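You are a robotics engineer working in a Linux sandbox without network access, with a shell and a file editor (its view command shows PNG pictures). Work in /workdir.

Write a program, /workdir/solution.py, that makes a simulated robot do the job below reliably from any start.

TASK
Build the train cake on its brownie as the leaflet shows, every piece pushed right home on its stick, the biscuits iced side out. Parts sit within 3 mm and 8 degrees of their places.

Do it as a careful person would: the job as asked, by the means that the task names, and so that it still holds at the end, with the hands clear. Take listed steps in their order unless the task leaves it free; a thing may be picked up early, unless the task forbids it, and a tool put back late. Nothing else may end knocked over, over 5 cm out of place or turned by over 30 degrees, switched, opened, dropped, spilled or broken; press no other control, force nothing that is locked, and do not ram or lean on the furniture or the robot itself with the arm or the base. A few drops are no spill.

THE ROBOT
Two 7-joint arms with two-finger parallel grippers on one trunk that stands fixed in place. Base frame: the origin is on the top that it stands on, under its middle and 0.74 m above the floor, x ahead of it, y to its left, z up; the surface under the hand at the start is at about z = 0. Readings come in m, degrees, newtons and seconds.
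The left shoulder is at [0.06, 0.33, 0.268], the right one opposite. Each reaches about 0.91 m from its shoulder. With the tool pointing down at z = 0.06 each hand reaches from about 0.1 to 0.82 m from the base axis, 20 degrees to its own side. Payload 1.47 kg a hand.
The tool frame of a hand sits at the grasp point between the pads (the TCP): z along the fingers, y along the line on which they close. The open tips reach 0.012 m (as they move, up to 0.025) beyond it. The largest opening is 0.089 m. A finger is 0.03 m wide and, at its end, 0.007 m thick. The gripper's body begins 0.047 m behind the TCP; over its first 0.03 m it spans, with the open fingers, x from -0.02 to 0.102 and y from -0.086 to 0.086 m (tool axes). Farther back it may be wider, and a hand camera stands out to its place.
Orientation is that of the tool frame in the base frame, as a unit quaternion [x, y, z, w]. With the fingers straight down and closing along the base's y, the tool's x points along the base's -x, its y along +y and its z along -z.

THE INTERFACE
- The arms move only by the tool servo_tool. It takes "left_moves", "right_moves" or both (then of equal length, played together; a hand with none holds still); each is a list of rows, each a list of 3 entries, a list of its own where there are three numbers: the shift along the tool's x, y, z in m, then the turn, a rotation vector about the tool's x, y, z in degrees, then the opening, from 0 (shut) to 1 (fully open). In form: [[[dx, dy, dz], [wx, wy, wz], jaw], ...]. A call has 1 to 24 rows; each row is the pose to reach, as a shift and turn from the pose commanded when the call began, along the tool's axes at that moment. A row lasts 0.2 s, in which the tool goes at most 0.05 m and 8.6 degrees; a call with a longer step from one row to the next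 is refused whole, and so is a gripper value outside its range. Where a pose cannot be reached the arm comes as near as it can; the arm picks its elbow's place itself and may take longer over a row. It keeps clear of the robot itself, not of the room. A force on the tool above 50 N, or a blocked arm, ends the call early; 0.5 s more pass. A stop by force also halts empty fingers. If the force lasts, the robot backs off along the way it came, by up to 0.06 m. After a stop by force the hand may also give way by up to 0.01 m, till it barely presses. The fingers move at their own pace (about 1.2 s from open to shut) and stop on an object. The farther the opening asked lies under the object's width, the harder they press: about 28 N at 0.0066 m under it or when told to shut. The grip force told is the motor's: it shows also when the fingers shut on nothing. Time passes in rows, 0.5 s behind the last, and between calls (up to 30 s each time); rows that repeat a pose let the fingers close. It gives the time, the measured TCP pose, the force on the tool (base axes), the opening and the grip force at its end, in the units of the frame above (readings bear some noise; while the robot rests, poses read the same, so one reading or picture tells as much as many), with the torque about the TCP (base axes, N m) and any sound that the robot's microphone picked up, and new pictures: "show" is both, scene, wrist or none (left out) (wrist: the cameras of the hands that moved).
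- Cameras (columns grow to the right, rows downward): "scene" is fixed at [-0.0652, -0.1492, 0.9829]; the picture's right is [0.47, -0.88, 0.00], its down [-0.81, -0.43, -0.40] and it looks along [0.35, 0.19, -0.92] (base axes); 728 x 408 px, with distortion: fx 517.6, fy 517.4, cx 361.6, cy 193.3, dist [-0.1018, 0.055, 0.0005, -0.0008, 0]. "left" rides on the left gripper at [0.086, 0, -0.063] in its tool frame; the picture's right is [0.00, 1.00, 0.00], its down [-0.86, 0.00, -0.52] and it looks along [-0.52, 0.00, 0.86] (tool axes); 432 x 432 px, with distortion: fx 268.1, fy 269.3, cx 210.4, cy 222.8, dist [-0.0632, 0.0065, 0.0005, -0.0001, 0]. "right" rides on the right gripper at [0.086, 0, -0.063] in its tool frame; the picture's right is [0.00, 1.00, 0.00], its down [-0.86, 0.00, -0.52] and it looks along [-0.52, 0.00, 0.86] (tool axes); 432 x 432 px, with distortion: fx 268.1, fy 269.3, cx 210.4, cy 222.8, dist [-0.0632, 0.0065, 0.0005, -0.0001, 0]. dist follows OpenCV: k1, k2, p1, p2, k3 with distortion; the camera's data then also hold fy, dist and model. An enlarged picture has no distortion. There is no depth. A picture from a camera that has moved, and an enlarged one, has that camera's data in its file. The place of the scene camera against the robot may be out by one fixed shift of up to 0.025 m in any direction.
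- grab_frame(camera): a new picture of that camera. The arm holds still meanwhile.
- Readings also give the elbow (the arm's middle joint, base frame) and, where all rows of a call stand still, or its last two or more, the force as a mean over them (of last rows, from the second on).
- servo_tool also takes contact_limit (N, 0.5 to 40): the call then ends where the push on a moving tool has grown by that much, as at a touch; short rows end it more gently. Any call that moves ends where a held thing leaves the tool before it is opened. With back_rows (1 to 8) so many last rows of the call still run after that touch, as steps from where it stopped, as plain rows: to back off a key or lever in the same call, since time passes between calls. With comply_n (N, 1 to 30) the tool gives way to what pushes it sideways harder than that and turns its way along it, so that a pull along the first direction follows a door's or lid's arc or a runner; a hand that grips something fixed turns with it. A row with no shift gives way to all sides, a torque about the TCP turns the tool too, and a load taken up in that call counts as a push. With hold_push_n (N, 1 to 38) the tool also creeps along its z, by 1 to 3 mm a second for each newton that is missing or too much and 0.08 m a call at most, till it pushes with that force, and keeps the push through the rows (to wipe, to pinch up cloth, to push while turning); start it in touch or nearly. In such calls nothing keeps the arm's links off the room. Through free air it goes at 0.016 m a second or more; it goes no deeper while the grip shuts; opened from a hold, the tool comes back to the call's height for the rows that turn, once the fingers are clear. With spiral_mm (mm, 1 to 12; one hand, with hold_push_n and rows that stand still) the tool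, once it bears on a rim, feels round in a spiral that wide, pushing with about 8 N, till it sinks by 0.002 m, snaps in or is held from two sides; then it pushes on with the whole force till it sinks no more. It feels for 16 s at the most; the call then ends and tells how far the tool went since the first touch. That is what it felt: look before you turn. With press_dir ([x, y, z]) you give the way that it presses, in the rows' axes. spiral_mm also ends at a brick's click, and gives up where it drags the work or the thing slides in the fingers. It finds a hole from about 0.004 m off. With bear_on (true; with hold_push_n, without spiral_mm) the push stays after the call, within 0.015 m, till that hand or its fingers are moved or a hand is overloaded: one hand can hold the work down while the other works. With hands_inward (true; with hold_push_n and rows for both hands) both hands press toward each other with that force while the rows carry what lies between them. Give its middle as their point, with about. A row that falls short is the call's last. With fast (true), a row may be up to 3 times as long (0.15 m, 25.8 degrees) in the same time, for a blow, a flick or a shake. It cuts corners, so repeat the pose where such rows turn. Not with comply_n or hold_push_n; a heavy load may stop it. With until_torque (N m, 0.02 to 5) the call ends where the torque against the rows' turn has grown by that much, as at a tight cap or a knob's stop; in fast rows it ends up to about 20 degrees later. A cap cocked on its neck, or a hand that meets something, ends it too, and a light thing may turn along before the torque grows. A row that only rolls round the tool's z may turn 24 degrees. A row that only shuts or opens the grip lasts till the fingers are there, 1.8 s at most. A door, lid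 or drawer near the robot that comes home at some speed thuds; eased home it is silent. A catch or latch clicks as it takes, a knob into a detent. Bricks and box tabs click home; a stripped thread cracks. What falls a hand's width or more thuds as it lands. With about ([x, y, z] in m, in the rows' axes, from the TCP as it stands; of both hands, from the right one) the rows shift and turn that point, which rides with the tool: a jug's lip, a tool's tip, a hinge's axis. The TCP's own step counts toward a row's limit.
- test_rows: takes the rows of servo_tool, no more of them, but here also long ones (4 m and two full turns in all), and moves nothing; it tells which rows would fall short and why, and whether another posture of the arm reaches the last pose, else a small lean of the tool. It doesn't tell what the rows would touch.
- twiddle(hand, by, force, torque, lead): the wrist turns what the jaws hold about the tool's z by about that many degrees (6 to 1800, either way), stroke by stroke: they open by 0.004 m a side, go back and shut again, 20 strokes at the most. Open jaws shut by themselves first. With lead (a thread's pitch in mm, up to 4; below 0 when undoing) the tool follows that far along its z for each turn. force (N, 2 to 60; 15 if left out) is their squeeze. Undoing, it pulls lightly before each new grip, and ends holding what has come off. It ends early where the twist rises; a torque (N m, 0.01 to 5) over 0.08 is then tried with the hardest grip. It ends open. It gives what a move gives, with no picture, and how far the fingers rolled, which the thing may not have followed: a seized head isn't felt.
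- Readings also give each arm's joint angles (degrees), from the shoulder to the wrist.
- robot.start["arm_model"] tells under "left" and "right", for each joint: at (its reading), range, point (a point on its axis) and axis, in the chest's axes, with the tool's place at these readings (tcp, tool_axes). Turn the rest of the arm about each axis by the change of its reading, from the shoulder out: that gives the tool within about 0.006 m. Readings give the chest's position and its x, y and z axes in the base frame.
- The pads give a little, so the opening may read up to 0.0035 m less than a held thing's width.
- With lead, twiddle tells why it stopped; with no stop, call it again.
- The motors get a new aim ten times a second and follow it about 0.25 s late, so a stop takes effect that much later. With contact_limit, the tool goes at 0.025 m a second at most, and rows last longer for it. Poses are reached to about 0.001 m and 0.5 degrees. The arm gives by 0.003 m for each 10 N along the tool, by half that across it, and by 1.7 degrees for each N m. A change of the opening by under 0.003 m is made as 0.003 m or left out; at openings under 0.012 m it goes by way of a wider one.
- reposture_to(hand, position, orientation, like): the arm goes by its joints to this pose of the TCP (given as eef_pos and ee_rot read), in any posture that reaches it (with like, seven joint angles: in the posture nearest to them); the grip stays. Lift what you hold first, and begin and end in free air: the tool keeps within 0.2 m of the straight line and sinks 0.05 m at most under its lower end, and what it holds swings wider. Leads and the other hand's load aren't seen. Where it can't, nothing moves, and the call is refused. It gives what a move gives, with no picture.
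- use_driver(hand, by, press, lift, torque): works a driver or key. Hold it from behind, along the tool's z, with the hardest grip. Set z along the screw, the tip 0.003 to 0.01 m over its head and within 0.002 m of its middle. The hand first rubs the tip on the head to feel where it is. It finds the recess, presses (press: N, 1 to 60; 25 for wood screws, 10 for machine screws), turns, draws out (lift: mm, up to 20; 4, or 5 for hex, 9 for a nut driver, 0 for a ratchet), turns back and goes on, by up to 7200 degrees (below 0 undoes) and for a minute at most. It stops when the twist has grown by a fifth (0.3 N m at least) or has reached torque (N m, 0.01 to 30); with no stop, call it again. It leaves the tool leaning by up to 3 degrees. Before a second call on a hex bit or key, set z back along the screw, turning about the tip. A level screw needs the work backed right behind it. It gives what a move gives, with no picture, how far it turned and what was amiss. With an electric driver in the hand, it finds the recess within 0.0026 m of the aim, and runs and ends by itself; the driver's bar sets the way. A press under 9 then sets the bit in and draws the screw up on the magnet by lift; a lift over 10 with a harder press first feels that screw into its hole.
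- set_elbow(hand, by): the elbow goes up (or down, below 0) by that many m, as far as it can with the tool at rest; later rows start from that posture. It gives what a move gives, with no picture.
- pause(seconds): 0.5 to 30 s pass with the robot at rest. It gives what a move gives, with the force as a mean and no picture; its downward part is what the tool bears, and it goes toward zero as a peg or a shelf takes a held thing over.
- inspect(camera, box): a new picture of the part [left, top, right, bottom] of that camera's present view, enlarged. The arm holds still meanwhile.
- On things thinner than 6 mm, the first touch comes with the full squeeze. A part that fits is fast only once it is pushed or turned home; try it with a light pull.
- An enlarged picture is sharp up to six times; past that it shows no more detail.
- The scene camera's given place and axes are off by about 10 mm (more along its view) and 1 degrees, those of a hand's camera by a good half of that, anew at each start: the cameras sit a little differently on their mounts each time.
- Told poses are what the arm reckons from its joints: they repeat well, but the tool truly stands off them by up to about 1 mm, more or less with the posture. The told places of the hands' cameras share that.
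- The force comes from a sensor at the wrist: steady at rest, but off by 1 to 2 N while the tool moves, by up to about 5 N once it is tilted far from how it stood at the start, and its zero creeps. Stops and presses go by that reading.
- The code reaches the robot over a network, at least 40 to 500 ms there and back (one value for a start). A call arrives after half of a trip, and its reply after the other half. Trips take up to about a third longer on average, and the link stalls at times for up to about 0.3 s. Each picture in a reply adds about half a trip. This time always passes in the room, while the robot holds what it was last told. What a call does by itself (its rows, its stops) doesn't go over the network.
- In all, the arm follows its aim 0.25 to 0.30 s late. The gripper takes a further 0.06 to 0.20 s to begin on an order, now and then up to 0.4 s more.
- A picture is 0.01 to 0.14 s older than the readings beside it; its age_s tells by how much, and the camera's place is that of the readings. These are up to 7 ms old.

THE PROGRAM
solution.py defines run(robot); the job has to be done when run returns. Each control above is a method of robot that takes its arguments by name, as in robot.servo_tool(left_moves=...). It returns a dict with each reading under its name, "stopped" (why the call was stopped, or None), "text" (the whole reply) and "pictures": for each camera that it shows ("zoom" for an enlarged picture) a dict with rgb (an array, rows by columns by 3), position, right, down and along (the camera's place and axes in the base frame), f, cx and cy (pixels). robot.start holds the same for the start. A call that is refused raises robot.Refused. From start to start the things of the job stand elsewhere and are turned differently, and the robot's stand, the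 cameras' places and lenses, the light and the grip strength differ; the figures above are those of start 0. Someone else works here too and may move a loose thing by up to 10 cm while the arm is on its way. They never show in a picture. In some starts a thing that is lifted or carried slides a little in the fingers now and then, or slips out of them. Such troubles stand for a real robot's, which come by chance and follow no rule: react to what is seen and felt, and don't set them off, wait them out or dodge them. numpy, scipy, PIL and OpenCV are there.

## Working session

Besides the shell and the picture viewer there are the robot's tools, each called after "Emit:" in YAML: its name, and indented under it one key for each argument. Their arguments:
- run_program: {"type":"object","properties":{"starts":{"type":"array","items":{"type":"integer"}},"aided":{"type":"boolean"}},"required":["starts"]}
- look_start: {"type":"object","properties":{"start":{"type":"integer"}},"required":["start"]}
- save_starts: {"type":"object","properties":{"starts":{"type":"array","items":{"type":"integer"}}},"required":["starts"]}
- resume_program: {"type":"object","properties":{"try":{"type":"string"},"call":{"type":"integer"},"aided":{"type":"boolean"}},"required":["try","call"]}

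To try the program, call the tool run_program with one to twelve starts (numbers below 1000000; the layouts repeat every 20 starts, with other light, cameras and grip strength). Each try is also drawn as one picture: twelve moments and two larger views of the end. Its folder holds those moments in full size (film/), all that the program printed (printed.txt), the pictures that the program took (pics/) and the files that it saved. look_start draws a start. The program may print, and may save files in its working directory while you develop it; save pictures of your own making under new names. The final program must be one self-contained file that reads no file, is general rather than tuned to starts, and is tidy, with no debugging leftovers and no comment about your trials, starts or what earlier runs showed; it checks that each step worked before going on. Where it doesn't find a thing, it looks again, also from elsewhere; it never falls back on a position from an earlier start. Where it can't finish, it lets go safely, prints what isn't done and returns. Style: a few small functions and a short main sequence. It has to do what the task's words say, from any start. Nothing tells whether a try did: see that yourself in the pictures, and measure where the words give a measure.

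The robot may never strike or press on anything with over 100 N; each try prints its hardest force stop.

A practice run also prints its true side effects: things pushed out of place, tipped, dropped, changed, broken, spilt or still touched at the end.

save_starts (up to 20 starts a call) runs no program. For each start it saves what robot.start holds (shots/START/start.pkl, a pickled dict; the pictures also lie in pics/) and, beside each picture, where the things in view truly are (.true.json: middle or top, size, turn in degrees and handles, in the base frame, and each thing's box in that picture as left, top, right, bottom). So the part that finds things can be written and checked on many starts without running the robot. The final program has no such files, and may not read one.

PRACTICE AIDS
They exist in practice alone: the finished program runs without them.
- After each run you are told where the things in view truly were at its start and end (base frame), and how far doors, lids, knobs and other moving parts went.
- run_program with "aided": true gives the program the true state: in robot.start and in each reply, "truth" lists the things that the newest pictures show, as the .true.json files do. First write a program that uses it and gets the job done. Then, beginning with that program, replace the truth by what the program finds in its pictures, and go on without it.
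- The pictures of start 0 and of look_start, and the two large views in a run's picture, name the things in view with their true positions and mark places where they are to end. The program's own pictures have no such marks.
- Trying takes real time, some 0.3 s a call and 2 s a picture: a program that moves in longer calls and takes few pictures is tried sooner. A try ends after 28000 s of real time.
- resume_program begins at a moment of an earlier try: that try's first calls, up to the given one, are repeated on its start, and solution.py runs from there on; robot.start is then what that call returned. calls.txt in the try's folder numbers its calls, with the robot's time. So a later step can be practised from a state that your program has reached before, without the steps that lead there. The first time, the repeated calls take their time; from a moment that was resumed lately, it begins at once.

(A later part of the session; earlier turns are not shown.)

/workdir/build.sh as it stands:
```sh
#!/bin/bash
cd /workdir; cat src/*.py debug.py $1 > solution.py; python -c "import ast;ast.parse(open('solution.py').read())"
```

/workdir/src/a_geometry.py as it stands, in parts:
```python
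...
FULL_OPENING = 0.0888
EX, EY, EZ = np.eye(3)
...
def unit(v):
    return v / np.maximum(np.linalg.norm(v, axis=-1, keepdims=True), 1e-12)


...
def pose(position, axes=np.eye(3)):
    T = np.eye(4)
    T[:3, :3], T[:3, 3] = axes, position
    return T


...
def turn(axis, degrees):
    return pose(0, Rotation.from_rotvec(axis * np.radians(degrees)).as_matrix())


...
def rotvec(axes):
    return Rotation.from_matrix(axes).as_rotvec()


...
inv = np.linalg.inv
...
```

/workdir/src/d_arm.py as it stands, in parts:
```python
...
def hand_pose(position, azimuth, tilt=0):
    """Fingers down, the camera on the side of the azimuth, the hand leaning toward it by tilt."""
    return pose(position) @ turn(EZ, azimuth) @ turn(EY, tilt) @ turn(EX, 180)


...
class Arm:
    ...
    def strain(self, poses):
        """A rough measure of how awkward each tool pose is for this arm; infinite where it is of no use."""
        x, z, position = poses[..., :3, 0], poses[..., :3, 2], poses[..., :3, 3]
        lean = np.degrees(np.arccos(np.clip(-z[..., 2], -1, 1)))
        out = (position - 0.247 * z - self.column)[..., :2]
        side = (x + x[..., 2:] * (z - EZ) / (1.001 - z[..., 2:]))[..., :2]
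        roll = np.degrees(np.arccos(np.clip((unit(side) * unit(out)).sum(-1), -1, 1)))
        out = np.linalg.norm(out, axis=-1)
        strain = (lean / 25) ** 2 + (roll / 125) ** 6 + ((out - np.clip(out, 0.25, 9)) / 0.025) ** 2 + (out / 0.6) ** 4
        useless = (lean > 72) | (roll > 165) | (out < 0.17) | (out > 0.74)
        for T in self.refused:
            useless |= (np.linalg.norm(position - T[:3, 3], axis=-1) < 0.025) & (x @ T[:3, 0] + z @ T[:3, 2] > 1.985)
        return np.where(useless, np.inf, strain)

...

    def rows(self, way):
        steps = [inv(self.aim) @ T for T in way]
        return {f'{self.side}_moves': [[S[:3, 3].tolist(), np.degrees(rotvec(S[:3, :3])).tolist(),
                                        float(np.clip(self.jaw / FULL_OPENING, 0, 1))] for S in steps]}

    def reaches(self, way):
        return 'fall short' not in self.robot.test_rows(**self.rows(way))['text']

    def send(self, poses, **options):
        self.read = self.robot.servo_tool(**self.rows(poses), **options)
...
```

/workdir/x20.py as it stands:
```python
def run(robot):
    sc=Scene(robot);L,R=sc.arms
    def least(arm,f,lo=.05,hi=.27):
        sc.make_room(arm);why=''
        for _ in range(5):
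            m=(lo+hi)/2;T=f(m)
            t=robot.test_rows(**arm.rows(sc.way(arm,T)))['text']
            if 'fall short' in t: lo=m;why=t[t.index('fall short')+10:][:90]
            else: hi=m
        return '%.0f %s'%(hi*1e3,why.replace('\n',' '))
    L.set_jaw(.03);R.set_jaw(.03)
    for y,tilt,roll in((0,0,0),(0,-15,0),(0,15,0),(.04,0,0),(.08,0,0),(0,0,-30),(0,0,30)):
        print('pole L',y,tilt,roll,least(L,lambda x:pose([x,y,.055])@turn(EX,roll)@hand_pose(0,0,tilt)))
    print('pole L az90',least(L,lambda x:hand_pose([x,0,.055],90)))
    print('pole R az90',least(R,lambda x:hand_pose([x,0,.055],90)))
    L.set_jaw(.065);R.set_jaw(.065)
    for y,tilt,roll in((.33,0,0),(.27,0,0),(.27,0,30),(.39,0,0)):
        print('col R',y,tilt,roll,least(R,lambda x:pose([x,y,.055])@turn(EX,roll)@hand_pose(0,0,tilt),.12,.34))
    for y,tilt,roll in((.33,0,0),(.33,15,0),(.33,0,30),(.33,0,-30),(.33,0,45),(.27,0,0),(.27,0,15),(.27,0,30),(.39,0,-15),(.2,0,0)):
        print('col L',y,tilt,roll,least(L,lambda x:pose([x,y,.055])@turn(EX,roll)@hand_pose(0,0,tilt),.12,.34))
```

Emit:
run_program:
  starts: [0]

```text
start 0: the program ran to its end; ended at 67 s after 123 calls; force stops 0; side effects: none; picture: runs/019_start0/film.png
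truly, at the start (base frame, m): brownie chassis middle [0.253, 0.019, 0.069], turned -89.0 degrees; small biscuit wheel middle [0.208, 0.186, 0.037], turned -94.0 degrees; large biscuit wheel middle [0.214, 0.27, 0.043], turned -94.0 degrees; ring sweet middle [0.219, 0.35, 0.035], turned -94.0 degrees; small biscuit wheel middle [0.195, -0.133, 0.037], turned -92.0 degrees; large biscuit wheel middle [0.192, -0.218, 0.043], turned -92.0 degrees; ring sweet middle [0.189, -0.298, 0.035], turned -92.0 degrees; swiss roll boiler middle [0.277, 0.355, 0.033], turned -10.0 degrees; chocolate biscuit middle [0.264, -0.301, 0.04], turned -92.0 degrees; cake cab middle [0.313, -0.115, 0.042], turned 125.0 degrees; chocolate roof middle [0.377, -0.226, 0.019], turned 58.0 degrees; wafer funnel middle [0.26, 0.228, 0.019], turned 11.0 degrees; gumdrop dome middle [0.375, -0.309, 0.028], turned 13.0 degrees; train cake leaflet middle [0.539, -0.007, 0.133], turned -90.0 degrees; second train cake board middle [0.272, -0.221, 0.016], turned -92.0 degrees; first train cake board middle [0.293, 0.265, 0.016], turned -94.0 degrees
truly, at the end (base frame, m): brownie chassis middle [0.253, 0.019, 0.069], turned -89.0 degrees; small biscuit wheel middle [0.208, 0.186, 0.037], turned -94.0 degrees; large biscuit wheel middle [0.214, 0.27, 0.043], turned -94.0 degrees; ring sweet middle [0.219, 0.35, 0.035], turned -94.0 degrees; small biscuit wheel middle [0.195, -0.133, 0.037], turned -92.0 degrees; large biscuit wheel middle [0.192, -0.218, 0.043], turned -92.0 degrees; ring sweet middle [0.189, -0.298, 0.035], turned -92.0 degrees; swiss roll boiler middle [0.277, 0.355, 0.033], turned -10.0 degrees; chocolate biscuit middle [0.264, -0.301, 0.04], turned -92.0 degrees; cake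 cab middle [0.313, -0.115, 0.042], turned 125.0 degrees; chocolate roof middle [0.377, -0.226, 0.019], turned 58.0 degrees; wafer funnel middle [0.26, 0.228, 0.019], turned 11.0 degrees; gumdrop dome middle [0.375, -0.309, 0.028], turned 13.0 degrees
ow 7: joint 1, 7 at its end (1 is at the shoulder); short by 0.006 m and 65.0
pole L 0 -15 0 270 : row 7, 8 (row 7: joint 1, 7 at its end (1 is at the shoulder); short by 0.006 m and 63.0
pole L 0 15 0 270 : row 7, 8 (row 7: joint 1, 2, 7 at its end (1 is at the shoulder); short by 0.007 m and 6
pole L 0.04 0 0 270 : row 7, 8 (row 7: joint 1, 7 at its end (1 is at the shoulder); short by 0.006 m and 63.0
pole L 0.08 0 0 270 : row 7, 8 (row 7: joint 2, 7 at its end (1 is at the shoulder); short by 0.005 m and 62.0
pole L 0 0 -30 270 : row 7, 8 (row 7: joint 7 at its end (1 is at the shoulder); short by 0.008 m and 70.0 de
pole L 0 0 30 270 : row 7, 8 (row 7: joint 1, 7 at its end (1 is at the shoulder); short by 0.008 m and 69.0
pole L az90 270 : row 5, 6, 7 (row 5: joint 1, 7 at its end (1 is at the shoulder); short by 0.007 m and 7
pole R az90 91 : row 8 (row 8: the arm would meet the robot's body; short by 0.008 m and 0.0 degrees; no 
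col R 0.33 0 0 237 : row 7, 8 (row 7: the arm would meet the other arm; short by 0.089 m and 5.0 degrees; no 
col R 0.27 0 0 237 : row 7, 8 (row 7: the arm would meet the other arm; short by 0.027 m and 1.0 degrees; ano
col R 0.27 0 30 223 : row 7, 8 (row 7: the arm would meet the other arm; short by 0.013 m and 1.0 degrees; ano
col R 0.39 0 0 340 : row 7, 8 (row 7: the arm is stretched; short by 0.072 m and 3.0 degrees; no clear postur
col L 0.33 0 0 230 : row 8 (row 8: joint 2, 4 at its end (1 is at the shoulder); short by 0.008 m and 0.0 deg
col L 0.33 15 0 168 : row 8 (row 8: the arm would meet the robot's body; short by 0.055 m and 0.0 degrees; no 
col L 0.33 0 30 182 : row 8 (row 8: the arm would meet the robot's body; short by 0.093 m and 0.0 degrees; no 
col L 0.33 0 -30 189 : row 8 (row 8: the arm would meet the robot's body; short by 0.046 m and 0.0 degrees; no 
col L 0.33 0 45 168 : row 8 (row 8: the arm would meet the robot's body; short by 0.089 m and 0.0 degrees; no 
col L 0.27 0 0 216 : row 8 (row 8: joint 2, 4 at its end (1 is at the shoulder); short by 0.011 m and 0.0 deg
col L 0.27 0 15 161 : row 8 (row 8: the arm would meet the robot's body; short by 0.048 m and 0.0 degrees; no 
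col L 0.27 0 30 161 : row 8 (row 8: the arm would meet the robot's body; short by 0.037 m and 0.0 degrees; no 
col L 0.39 0 -15 168 : row 8 (row 8: joint 2, 4 at its end (1 is at the shoulder); short by 0.007 m and 0.0 deg
col L 0.2 0 0 161 : row 8 (row 8: joint 2, 4 at its end (1 is at the shoulder); short by 0.011 m and 0.0 deg
```

```bash
cd /workdir && python - <<'E'
s=open('src/d_arm.py').read()
a=s.index("    def rows(");b=s.index("    def reaches")
s=s[:a]+'''    def rows(self, way):
        rows, last = [], np.zeros(3)
        for S in inv(self.aim) @ np.array(way):
            spin = np.degrees(rotvec(S[:3, :3]))
            last = min(spin, spin - 360 * unit(spin), key=lambda same: np.linalg.norm(same - last))
            rows.append([S[:3, 3].tolist(), last.tolist(), min(self.jaw / FULL_OPENING, 1)])
        return {f'{self.side}_moves': rows}

'''+s[b:]
s=s.replace("((out - np.clip(out, 0.25, 9)) / 0.025) ** 2","(np.maximum(0.21 - out, 0) / 0.025) ** 2")
s=s.replace("""        useless = (lean > 72) | (roll > 165) | (out < 0.17) | (out > 0.74)
""","""        crossing = np.linalg.norm((position - self.column * [1, -1, 1])[..., :2], axis=-1) < 0.18
        useless = (lean > 72) | (roll > 165) | (out < 0.17) | (out > 0.72) | crossing
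""")
open('src/d_arm.py','w').write(s)
s=open('x20.py').read()
a=s.index("    print('pole L az90")
s=s[:a]+'''    for az,tilt,roll in((180,0,0),(180,-15,0),(180,0,-30),(0,0,45)):
        print('pole L az',az,tilt,roll,least(L,lambda x:pose([x,0,.055])@turn(EX,roll)@hand_pose(0,az,tilt)))
    for y in(0,.04):print('pole R',y,least(R,lambda x:hand_pose([x,y,.055],0)))
'''
s=s.replace("[:90]","[:70]")
open('x20.py','w').write(s)
E
./build.sh x20.py
```

```text
(no output)
```

Emit:
run_program:
  starts: [0]

```text
start 0: the program ran to its end; ended at 46 s after 71 calls; force stops 0; side effects: none; picture: runs/020_start0/film.png
truly, at the start (base frame, m): brownie chassis middle [0.253, 0.019, 0.069], turned -89.0 degrees; small biscuit wheel middle [0.208, 0.186, 0.037], turned -94.0 degrees; large biscuit wheel middle [0.214, 0.27, 0.043], turned -94.0 degrees; ring sweet middle [0.219, 0.35, 0.035], turned -94.0 degrees; small biscuit wheel middle [0.195, -0.133, 0.037], turned -92.0 degrees; large biscuit wheel middle [0.192, -0.218, 0.043], turned -92.0 degrees; ring sweet middle [0.189, -0.298, 0.035], turned -92.0 degrees; swiss roll boiler middle [0.277, 0.355, 0.033], turned -10.0 degrees; chocolate biscuit middle [0.264, -0.301, 0.04], turned -92.0 degrees; cake cab middle [0.313, -0.115, 0.042], turned 125.0 degrees; chocolate roof middle [0.377, -0.226, 0.019], turned 58.0 degrees; wafer funnel middle [0.26, 0.228, 0.019], turned 11.0 degrees; gumdrop dome middle [0.375, -0.309, 0.028], turned 13.0 degrees; train cake leaflet middle [0.539, -0.007, 0.133], turned -90.0 degrees; second train cake board middle [0.272, -0.221, 0.016], turned -92.0 degrees; first train cake board middle [0.293, 0.265, 0.016], turned -94.0 degrees
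truly, at the end (base frame, m): brownie chassis middle [0.253, 0.019, 0.069], turned -89.0 degrees; small biscuit wheel middle [0.208, 0.186, 0.037], turned -94.0 degrees; large biscuit wheel middle [0.214, 0.27, 0.043], turned -94.0 degrees; ring sweet middle [0.219, 0.35, 0.035], turned -94.0 degrees; small biscuit wheel middle [0.195, -0.133, 0.037], turned -92.0 degrees; large biscuit wheel middle [0.192, -0.218, 0.043], turned -92.0 degrees; ring sweet middle [0.189, -0.298, 0.035], turned -92.0 degrees; swiss roll boiler middle [0.277, 0.355, 0.033], turned -10.0 degrees; chocolate biscuit middle [0.264, -0.301, 0.04], turned -92.0 degrees; cake cab middle [0.313, -0.115, 0.042], turned 125.0 degrees; chocolate roof middle [0.377, -0.226, 0.019], turned 58.0 degrees; wafer funnel middle [0.26, 0.228, 0.019], turned 11.0 degrees; gumdrop dome middle [0.375, -0.309, 0.028], turned 13.0 degrees
pole L 0 0 0 71 : row 8 (row 8: the arm would meet the robot's body; short by 0.019 m 
pole L 0 -15 0 91 : row 8 (row 8: the arm would meet the robot's body; short by 0.031 m 
pole L 0 15 0 78 : row 8 (row 8: the arm would meet the robot's body; short by 0.014 m 
pole L 0.04 0 0 71 : row 8 (row 8: the arm would meet the robot's body; short by 0.019 m 
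pole L 0.08 0 0 57 
pole L 0 0 -30 71 : row 8 (row 8: the arm would meet the robot's body; short by 0.027 m 
pole L 0 0 30 71 : row 8 (row 8: the arm would meet the robot's body; short by 0.027 m 
pole L az 180 0 0 119 : row 8 (row 8: the arm would meet the robot's body; short by 0.019 m 
pole L az 180 -15 0 84 : row 8 (row 8: the arm would meet the robot's body; short by 0.027 m 
pole L az 180 0 -30 71 : row 8 (row 8: the arm would meet the robot's body; short by 0.031 m 
pole L az 0 0 45 146 : row 8 (row 8: the arm would meet the other arm; short by 0.048 m and
pole R 0 71 : row 8 (row 8: the arm would meet the robot's body; short by 0.021 m 
pole R 0.04 71 : row 8 (row 8: the arm would meet the robot's body; short by 0.019 m
```

```bash
cd /workdir && ls && wc -l src/*.py && cat build.sh && cat src/a_geometry.py src/b_things.py
```

```text
build.sh
ch.pkl
ch2.pkl
debug.py
dev.py
dev_collect.py
eyes.pkl
geo.py
lib0.py
lib1.py
lib2.py
m2.py
m3.py
m4.py
m5.py
measure.py
mont.py
parts0.py
pics
runs
shots
solution.py
src
start0
t1.py
t10.py
t2.py
t3.py
t3s.py
t4.py
t5.py
t6.py
t7.py
t8.py
t9.py
v
x1.py
x2.py
x20.py
x3.py
x4.py
x5.py
x6.py
xlib.py
  164 src/a_geometry.py
  260 src/b_things.py
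  265 src/c_vision.py
  155 src/d_arm.py
  185 src/e_scene.py
   77 src/f_plan.py
  208 src/g_job.py
 1314 total
#!/bin/bash
cd /workdir; cat src/*.py debug.py $1 > solution.py; python -c "import ast;ast.parse(open('solution.py').read())"
"""Builds the train cake: finds each piece with the hand cameras, pushes it home on its stick and checks it."""
import collections
import contextlib
import functools
import itertools

import cv2
import numpy as np
from scipy.spatial.transform import Rotation

MM = 0.001
FULL_OPENING = 0.0888
EX, EY, EZ = np.eye(3)


# ---------------------------------------------------------------- poses and solids

def unit(v):
    return v / np.maximum(np.linalg.norm(v, axis=-1, keepdims=True), 1e-12)


def across(axis):
    """Two unit vectors square to an axis and to each other."""
    u = unit(np.cross(axis, EZ if abs(axis[2]) < 0.9 else EX))
    return u, np.cross(axis, u)


def pose(position, axes=np.eye(3)):
    T = np.eye(4)
    T[:3, :3], T[:3, 3] = axes, position
    return T


def shift(*mm):
    return pose(np.ravel(mm) * MM)


def turn(axis, degrees):
    return pose(0, Rotation.from_rotvec(axis * np.radians(degrees)).as_matrix())


def lifted(T, height):
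    return pose(EZ * height) @ T


def upright(T):
    """The pose set flat on the table."""
    return pose(T[:3, 3] * [1, 1, 0]) @ turn(EZ, np.degrees(np.arctan2(T[1, 0], T[0, 0])))


def apply(T, points):
    return points @ T[:3, :3].T + T[:3, 3]


def rotvec(axes):
    return Rotation.from_matrix(axes).as_rotvec()


def apart(A, B):
    """How far two poses lie apart, in m and degrees."""
    cosine = (np.trace(A[:3, :3].T @ B[:3, :3]) - 1) / 2
    return np.linalg.norm(A[:3, 3] - B[:3, 3]), np.degrees(np.arccos(np.clip(cosine, -1, 1)))


def spaced(length, step):
    """Fractions that spread points evenly along a length."""
    n = max(2, round(length / step))
    return (np.arange(n)[:, None] + 0.5) / n


inv = np.linalg.inv


class Shape:
    """Painted boxes and cones, given in mm, with points along their edges."""

    def __init__(self, step):
        self.step, self.boxes, self.cones, self.edges = step * MM, [], [], []
        self.low, self.high = np.full(3, np.inf), np.full(3, -np.inf)

    def grow(self, low, high):
        self.low, self.high = np.minimum(self.low, low), np.maximum(self.high, high)
        self.centre, self.radius = (self.low + self.high) / 2, np.linalg.norm(self.high - self.low) / 2

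    def box(self, a, b, paint):
        low, high = np.minimum(a, b) * MM, np.maximum(a, b) * MM
        self.boxes.append((low, high, paint))
        self.grow(low, high)
        size = high - low
        for axis in np.flatnonzero(size > 2.1 * MM):
            ends = [{0} if i == axis else {0, 1} if size[i] > 1.2 * MM else {0.5} for i in range(3)]
            t = spaced(size[axis], self.step)
            for corner in itertools.product(*ends):
                self.edges.append((low + (corner + t * np.eye(3)[axis]) * size, np.eye(3)[axis] + 0 * t))

    def lathe(self, origin, axis, profile, paint, rims=()):
        """A body of revolution from (height, radius) pairs; rims are the pairs that show as an edge."""
        origin, profile = np.array(origin) * MM, np.array(profile) * MM
        for (h0, r0), (h1, r1) in zip(profile, profile[1:]):
            self.cones.append((origin + h0 * axis, axis, h1 - h0, r0, r1, paint))
        for h, r in profile:
            self.grow(origin + h * axis - r * (1 - abs(axis)), origin + h * axis + r * (1 - abs(axis)))
        u, v = across(axis)
        for h, r in profile[list(rims)]:
            t = 2 * np.pi * spaced(max(2 * np.pi * r, 10 * self.step), self.step)
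            self.edges.append((origin + h * axis + r * (np.cos(t) * u + np.sin(t) * v), np.cos(t) * v - np.sin(t) * u))

    def outline(self, eye):
        """Points and directions of all edges and of the cones' silhouettes, as seen from eye."""
        edges = list(self.edges)
        for origin, axis, length, r0, r1, _ in self.cones:
            height = (eye - origin) @ axis
            out = eye - origin - height * axis
            c = (r0 + (r1 - r0) * height / length) / max(np.linalg.norm(out), 1e-9)
            if length > 1.4 * MM and abs(c) < 0.98:
                t = spaced(length, self.step)
                for sign in (1, -1):
                    side = c * unit(out) + sign * np.sqrt(1 - c * c) * np.cross(axis, unit(out))
                    run = length * axis + (r1 - r0) * side
                    edges.append((origin + r0 * side + t * run, unit(run) + 0 * t))
        return [np.concatenate(part) for part in zip(*edges)]

    def cast(self, eye, rays):
        """For each ray from eye: how many of its lengths away it first meets the shape, and the paint there."""
        depth, paints = np.full(len(rays), np.inf), np.full(len(rays), '', 'U8')

        def meet(t, hit, paint):
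            hit = hit & (t > 0) & (t < depth)
            depth[hit], paints[hit] = t[hit], paint

        with np.errstate(all='ignore'):
            for low, high, paint in self.boxes:
                a, b = (low - eye)[:, None] / rays.T, (high - eye)[:, None] / rays.T
                near, far = np.minimum(a, b), np.maximum(a, b)
                near = np.maximum(np.maximum(near[0], near[1]), near[2])
                meet(near, (near < far[0]) & (near < far[1]) & (near < far[2]), paint)
            squared = (rays * rays).sum(1)
            for origin, axis, length, r0, r1, paint in self.cones:
                eye_h, ray_h, slope = (eye - origin) @ axis, rays @ axis, (r1 - r0) / length
                out, eye_r = eye - origin - eye_h * axis, r0 + slope * eye_h
                a, b, c = squared - ray_h ** 2, rays @ out, out @ out
                A, B = a - (slope * ray_h) ** 2, b - eye_r * slope * ray_h
                t = (-B - np.sqrt(B * B - A * (c - eye_r ** 2))) / A
                meet(t, abs(eye_h + t * ray_h - length / 2) <= length / 2, paint)
                for h, r in ((0, r0), (length, r1)):
                    t = (h - eye_h) / ray_h
                    meet(t, (a * t + 2 * b) * t + c <= r * r, paint)
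        return depth, paints

    def distance(self, points):
        """How far points lie outside the shape (below 0: inside). Mere markings are left out."""
        def outside(*beyond):
            return np.sqrt(sum(np.maximum(b, 0) ** 2 for b in beyond)) + np.minimum(np.maximum.reduce(beyond), 0)

        found = [outside(*(abs(points - (low + high) / 2) - (high - low) / 2).T)
                 for low, high, _ in self.boxes if min(high - low) > 1.1 * MM]
        for origin, axis, length, r0, r1, _ in self.cones:
            if length > 1.1 * MM:
                h = (points - origin) @ axis
                r = np.sqrt(np.maximum(((points - origin) ** 2).sum(1) - h * h, 0))
                found.append(outside(abs(h - length / 2) - length / 2, r - np.interp(h, (0, length), (r0, r1))))
        return np.minimum.reduce(found)


# ---------------------------------------------------------------- what the things look like

def add_stick(shape, foot, axis, length):
    shape.lathe(foot, axis, [(0, 3), (length - 4.2, 3), (length, 1.2)], 'white', [2])


def add_spot(shape, middle, axis, radius, paint='dark', height=0.05):
    shape.lathe(middle, axis, [(0, radius), (height, radius)], paint, [1])


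def chassis_shape():
    """The brownie on its blue track; x points to the train's front, the origin lies on the table."""
    s = Shape(3)
    s.box([-119.2, -74.5, 0], [119.2, 74.5, 12], 'blue')
    for x in range(-105, 106, 30):
        s.box([x - 5, -66, 11.8], [x + 5, 66, 12.4], 'tan')
    s.box([-92.7, -32.9, 25], [84.6, 32.9, 55.6], 'brown')
    for side in (1, -1):
        for x, z in ((47, 36.4), (-57, 42.4)):
            s.lathe([x, side * 32.9, z], side * EY, [(0, 6.8), (4.8, 6.8)], 'white', [0, 1])
            add_stick(s, [x, side * 37.7, z], side * EY, 16.3)
        add_stick(s, [84.6, side * 21, 38.1], EX, 19.4)
        add_stick(s, [-60, side * 16, 55.6], EZ, 81.4)
        add_stick(s, [25 + side * 27, 0, 55.6], EZ, 22.4)
    return s


def disc_shape(radius, half, paint, icing=None):
    """A biscuit or ring sweet; z points out of the iced side."""
    s = Shape(2)
    profile = [(-half, radius - 1.2), (1.2 - half, radius), (half - 1.2, radius), (half, radius - 1.2)]
    s.lathe([0, 0, 0], EZ, profile, paint, range(4))
    add_spot(s, [0, 0, -half], -EZ, 4.2, 'hole')
    if icing:
        add_spot(s, [0, 0, half], EZ, radius - (3.5 if icing == 'red' else 3), icing, 0.7)
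        add_spot(s, [0, 0, half + 0.7], EZ, 4.55, 'hole')
    else:
        add_spot(s, [0, 0, half], EZ, 4.2, 'hole')
    return s


def boiler_shape():
    s = Shape(2.5)
    s.lathe([0, 0, 0], EX, [(-52, 27), (52, 27)], 'green', [0, 1])
    for x in (-46, 0, 46):
        s.lathe([x, 0, 0], EX, [(-2.1, 27.6), (2.1, 27.6)], 'yellow', [0, 1])
    for end in (1, -1):
        add_spot(s, [end * 52, 0, 0], end * EX, 22.4, 'tan', 0.3)
        add_spot(s, [end * 27, 0, 26.7], EZ, 3.35, height=0.35)
    add_stick(s, [52, 0, 2], EX, 16)
    return s


def cab_shape():
    s = Shape(2.5)
    s.box([-25.55, -27.75, 0], [25.55, 27.75, 67.6], 'red')
    for side in (1, -1):
        add_spot(s, [0, side * 16, 67.6], EZ, 3.7)
        for inset, proud, paint in ((0, 1, 'yellow'), (1.9, 1.05, 'glass')):
            s.box([side * 25.55, inset - 18.8, 39.5 + inset], [side * (25.55 + proud), 18.8 - inset, 62.6 - inset], paint)
            s.box([inset - 16.9, side * 27.75, 36 + inset], [16.9 - inset, side * (27.75 + proud), 59 - inset], paint)
    return s


def roof_shape():
    s = Shape(2)
    s.box([-27.6, -34.7, 0], [27.6, 34.7, 9.2], 'brown')
    s.lathe([0, 0, 9.2], EZ, [(0, 6.4), (10.8, 6.4), (12.8, 4.9)], 'yellow', [0, 2])
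    for side in (1, -1):
        add_spot(s, [0, side * 16, 9.2], EZ, 4)
        s.box([side * 21 - 1, -31, 9.2], [side * 21 + 1, 31, 10.2], 'white')
    return s


def gumdrop_shape():
    s = Shape(1.5)
    s.lathe([0, 0, 0], EZ, [(0, 11.35), (10.3, 10.95), (16.2, 8.5), (19, 6)], 'orange', [0, 3])
    add_stick(s, [0, 0, 0], -EZ, 20)
    return s


def funnel_shape():
    s = Shape(1.5)
    s.lathe([0, 0, 0], EZ, [(0, 9), (18, 9), (34, 16)], 'tan', [0])
    s.lathe([0, 0, 0], EZ, [(34, 16.1), (40.2, 16.1)], 'brown', [0, 1])
    s.cones.append((EZ * 40.2 * MM, EZ, 7 * MM, 12 * MM, 10 * MM, 'white'))
    add_stick(s, [0, 0, 0], -EZ, 20)
    return s


def board_shape(side):
    """A cake board with its holders and its block; x points away from the robot."""
    s = Shape(4)
    s.box([-115, -125, 0], [115, 125, 8], 'white')
    for x, y in [(-80, -85 * side), (-80, 0)] + [(-5, -80)] * (side < 0):
        s.box([x - 11, y - 22, 8], [x + 11, y + 22, 16], 'tan')
        s.box([x - 9, y - 10, 16], [x + 9, y + 10, 25], 'tan')
    s.box([-91, 80 * side - 11, 8], [-69, 80 * side + 11, 25], 'tan')
    s.box([59, 85 * side - 16, 8], [91, 85 * side + 16, 32], 'tan')
    add_spot(s, [75, 85 * side, 32], EZ, 3.4)
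    return s


def plan_view_shape():
    """The leaflet's picture of the cake from above; x runs up the page from the middle of its foot."""
    s = Shape(3)
    s.box([14, -180, 0], [83, -70, 0.2], 'blue')
    s.box([35, -138, 0], [62, -88, 0.4], 'green')
    s.box([33, -166, 0], [64, -141, 0.4], 'brown')
    return s


def leaflet_shape():
    s = plan_view_shape()
    s.box([0, -210, -3], [305, 210, 0], 'white')
    return s


def stand_shape():
    """The robot's columns and its camera pole, with the room that it keeps round them."""
    s = Shape(50)
    for x, y, radius, height in ((60, 330, 75, 350), (60, -330, 75, 350), (25, 0, 50, 900)):
        s.lathe([x, y, 0], EZ, [(0, radius), (height, radius)], 'dark')
    return s


def finger_reach(opening):
    """How far (mm) the fingertips stand beyond the TCP; they swing on a parallelogram."""
    return np.sqrt(58 ** 2 - (opening / 2 - 7) ** 2) - 33


def hand_boxes(opening):
    """The gripper in the tool frame (mm): two corners and the spacing of test points for each box."""
    half, tip = opening / 2, finger_reach(opening)
    finger = [([-15, half, tip - 9], [15, half + 7, tip], 3.5), ([-15, half, tip - 43], [15, half + 14, tip - 9], 5),
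              ([-11, half, tip - 56], [11, half + 28, tip - 43], 8), ([-11, 0, -85], [11, min(half + 50, 87), tip - 56], 10)]
    mirrored = [(np.multiply(a, [1, -1, 1]), np.multiply(b, [1, -1, 1]), step) for a, b, step in finger]
    return finger + mirrored + [([-24, -52, -70], [32, 52, -45], 10), ([-45, -52, -150], [37, 52, -70], 18),
                                ([-57, -25, -120], [-30, 25, -80], 14), ([32, -18, -110], [112, 18, -46], 10),
                                ([-40, -40, -270], [40, 40, -150], 30), ([-70, -70, -380], [70, 70, -270], 45)]


def hand_shape(opening):
    s = Shape(50)
    for a, b, _ in hand_boxes(opening / MM)[:9]:
        s.box(a, b, 'dark')
    return s


@functools.lru_cache
def hand_points(opening):
    """Points all over the hand, and how far each must keep from a thing to stand for its patch."""
    points, margins = [], []
    for a, b, step in hand_boxes(opening / MM):
        grid = np.stack(np.meshgrid(*[np.linspace(p, q, int(abs(p - q) / step) + 2) for p, q in zip(a, b)]), -1)
        skin = np.ones(grid.shape[:3], bool)
        skin[1:-1, 1:-1, 1:-1] = False
        points.append(grid[skin] * MM)
        margins.append(np.full(skin.sum(), 0.3 * step * MM))
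    return np.concatenate(points), np.concatenate(margins)


class Thing:
    """A shape at a place."""

    def __init__(self, shape, T, kind=None):
        self.shape, self.T, self.kind = shape, T, kind

    def at(self, T):
        return Thing(self.shape, T, self.kind)

    @property
    def centre(self):
        return apply(self.T, self.shape.centre)

    @property
    def heart(self):
        return apply(self.T, self.kind.heart)

    @property
    def points(self):
        return apply(self.T, self.shape.outline(EZ + EX)[0])

    def overlaps(self, others):
        return any(other.distance(self.heart[None])[0] < 3 * MM for other in others)

    def cast(self, eye, rays):
        back = inv(self.T)
        return self.shape.cast(apply(back, eye), rays @ back[:3, :3].T)

    def distance(self, points):
        return self.shape.distance(apply(inv(self.T), points))


def grasps(middle, closing, approach, width, leans, offsets, depths, cost=0):
    """Ways to hold a thing at a point (mm): the tool's pose on it, its width there, and how awkward that is.

    The hand leans about the closing line; the point lies an offset beside the pads' middle, a depth from their tips.
    """
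    axes = pose(np.array(middle) * MM, np.array([np.cross(closing, approach), closing, approach]).T)
    return [Grasp(axes @ turn(EY, lean) @ turn(EZ, side) @ shift(offset, 0, depth - finger_reach(width)), width * MM,
                  cost + (offset / 10) ** 4 + 0.7 * depths.index(depth))
            for lean, side, offset, depth in itertools.product(leans, (0, 180), offsets, depths)]


Grasp = collections.namedtuple('Grasp', 'T width cost')


class Kind:
    """A sort of thing: its shape and telling paint, the ways it may rest, as (turn, height in mm), and be held.

    flip turns it into a pose that looks much the same; twin, into one that is just as good.
    """

    def __init__(self, name, shape, paint, rests, holds=(), flip=None, twin=None, soft=False):
        self.name, self.shape, self.paint, self.grasps, self.soft = name, shape, paint, holds, soft
        self.rests = [shift(0, 0, height) @ T for T, height in rests]
        self.flips, self.twins = [[LEVEL] + [T] * (T is not None) for T in (flip, twin)]
        self.round = not shape.boxes and all(axis[2] for _, axis, *_ in shape.cones)
        self.heart = shape.centre + self.round * max(0, -shape.low[2] - 10 * MM) * EZ

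    def alike(self, T):
        """All poses that are as good as T; round things are spun from where their y lies level."""
        level = np.degrees(np.arctan2(T[2, 1], T[2, 0]))
        spins = [turn(EZ, level + spin) for spin in range(0, 360, 15)] if self.round else [LEVEL]
        return [T @ spin @ twin for spin in spins for twin in self.twins]


LEVEL, UPENDED, REVERSED, CROSSWISE = np.eye(4), turn(EX, 180), turn(EZ, 180), turn(EZ, 90)


def disc_kind(name, radius, half, paint, icing, holder):
    rests = [(turn(EY, 90), holder), (LEVEL, half + 4), (UPENDED, half + 4), (turn(EY, 90), radius + 4)]
    holds = grasps([0, 0, 0], EY, EX, 2 * radius - 1.4, range(-75, 76, 15), (0, 7, -7, 9.5, -9.5, 12, -12), (11, 7, 4))
    return Kind(name, disc_shape(radius, half, paint, icing), paint, rests, holds,
                **{'flip' if icing else 'twin': UPENDED}, soft=not icing)


CHASSIS = Kind('brownie', chassis_shape(), 'blue', [(LEVEL, 0)], flip=REVERSED)
LEAFLET = Kind('leaflet', plan_view_shape(), 'blue', [(turn(EY, -60), 0)])
LARGE = disc_kind('large wheel', 27.9, 5, 'tan', 'red', 43)
SMALL = disc_kind('small wheel', 21.9, 5, 'tan', 'red', 37)
RING = disc_kind('ring sweet', 11, 6.5, 'pink', None, 35)
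BISCUIT = disc_kind('chocolate biscuit', 24.85, 4.5, 'brown', 'yellow', 40)
BOILER = Kind('boiler', boiler_shape(), 'green', [(LEVEL, 30)], flip=REVERSED, soft=True, holds=[
    grasp for x in (0, 12, -12, 24, -24) for roll in (0, 15, -15, 30, -30)
    for grasp in grasps([x, 0, 0], turn(EX, roll)[:3, 1], -turn(EX, roll)[:3, 2], 54, range(-30, 31, 15), [0], (11, 6),
                        (x / 16) ** 2)])
CAB = Kind('cab', cab_shape(), 'red', [(LEVEL, 6)], flip=CROSSWISE, twin=REVERSED, soft=True,
           holds=grasps([0, 0, 67.6], EX, -EZ, 52, (0, 15, -15, 30, -30), (0, 8, -8), (13.5, 11)))
ROOF = Kind('roof', roof_shape(), 'brown', [(LEVEL, 6)], flip=CROSSWISE, twin=REVERSED, holds=[
    grasp for closing, width in ((EY, 69.2), (EX, 55))
    for grasp in grasps([0, 0, 9.2], closing, -EZ, width, (0, 10, -10), (0, 9, -9), (6.5, 4.5))])
GUMDROP = Kind('gumdrop', gumdrop_shape(), 'orange', [(LEVEL, 28), (turn(EY, 90), 15), (UPENDED, 23)],
               grasps([0, 0, 7], EY, -EZ, 22, range(0, 166, 15), (0, 5, -5, 9, -9), (8, 5, 3)),
               flip=shift(0, 0, 18) @ UPENDED, soft=True)
FUNNEL = Kind('funnel', funnel_shape(), 'tan', [(turn(EY, 78), 13), (UPENDED, 44), (LEVEL, 32)],
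              grasps([0, 0, 37], EY, -EZ, 32, range(0, 166, 15), (0, 5, -5, 9, -9), (10, 6)), soft=True)
```

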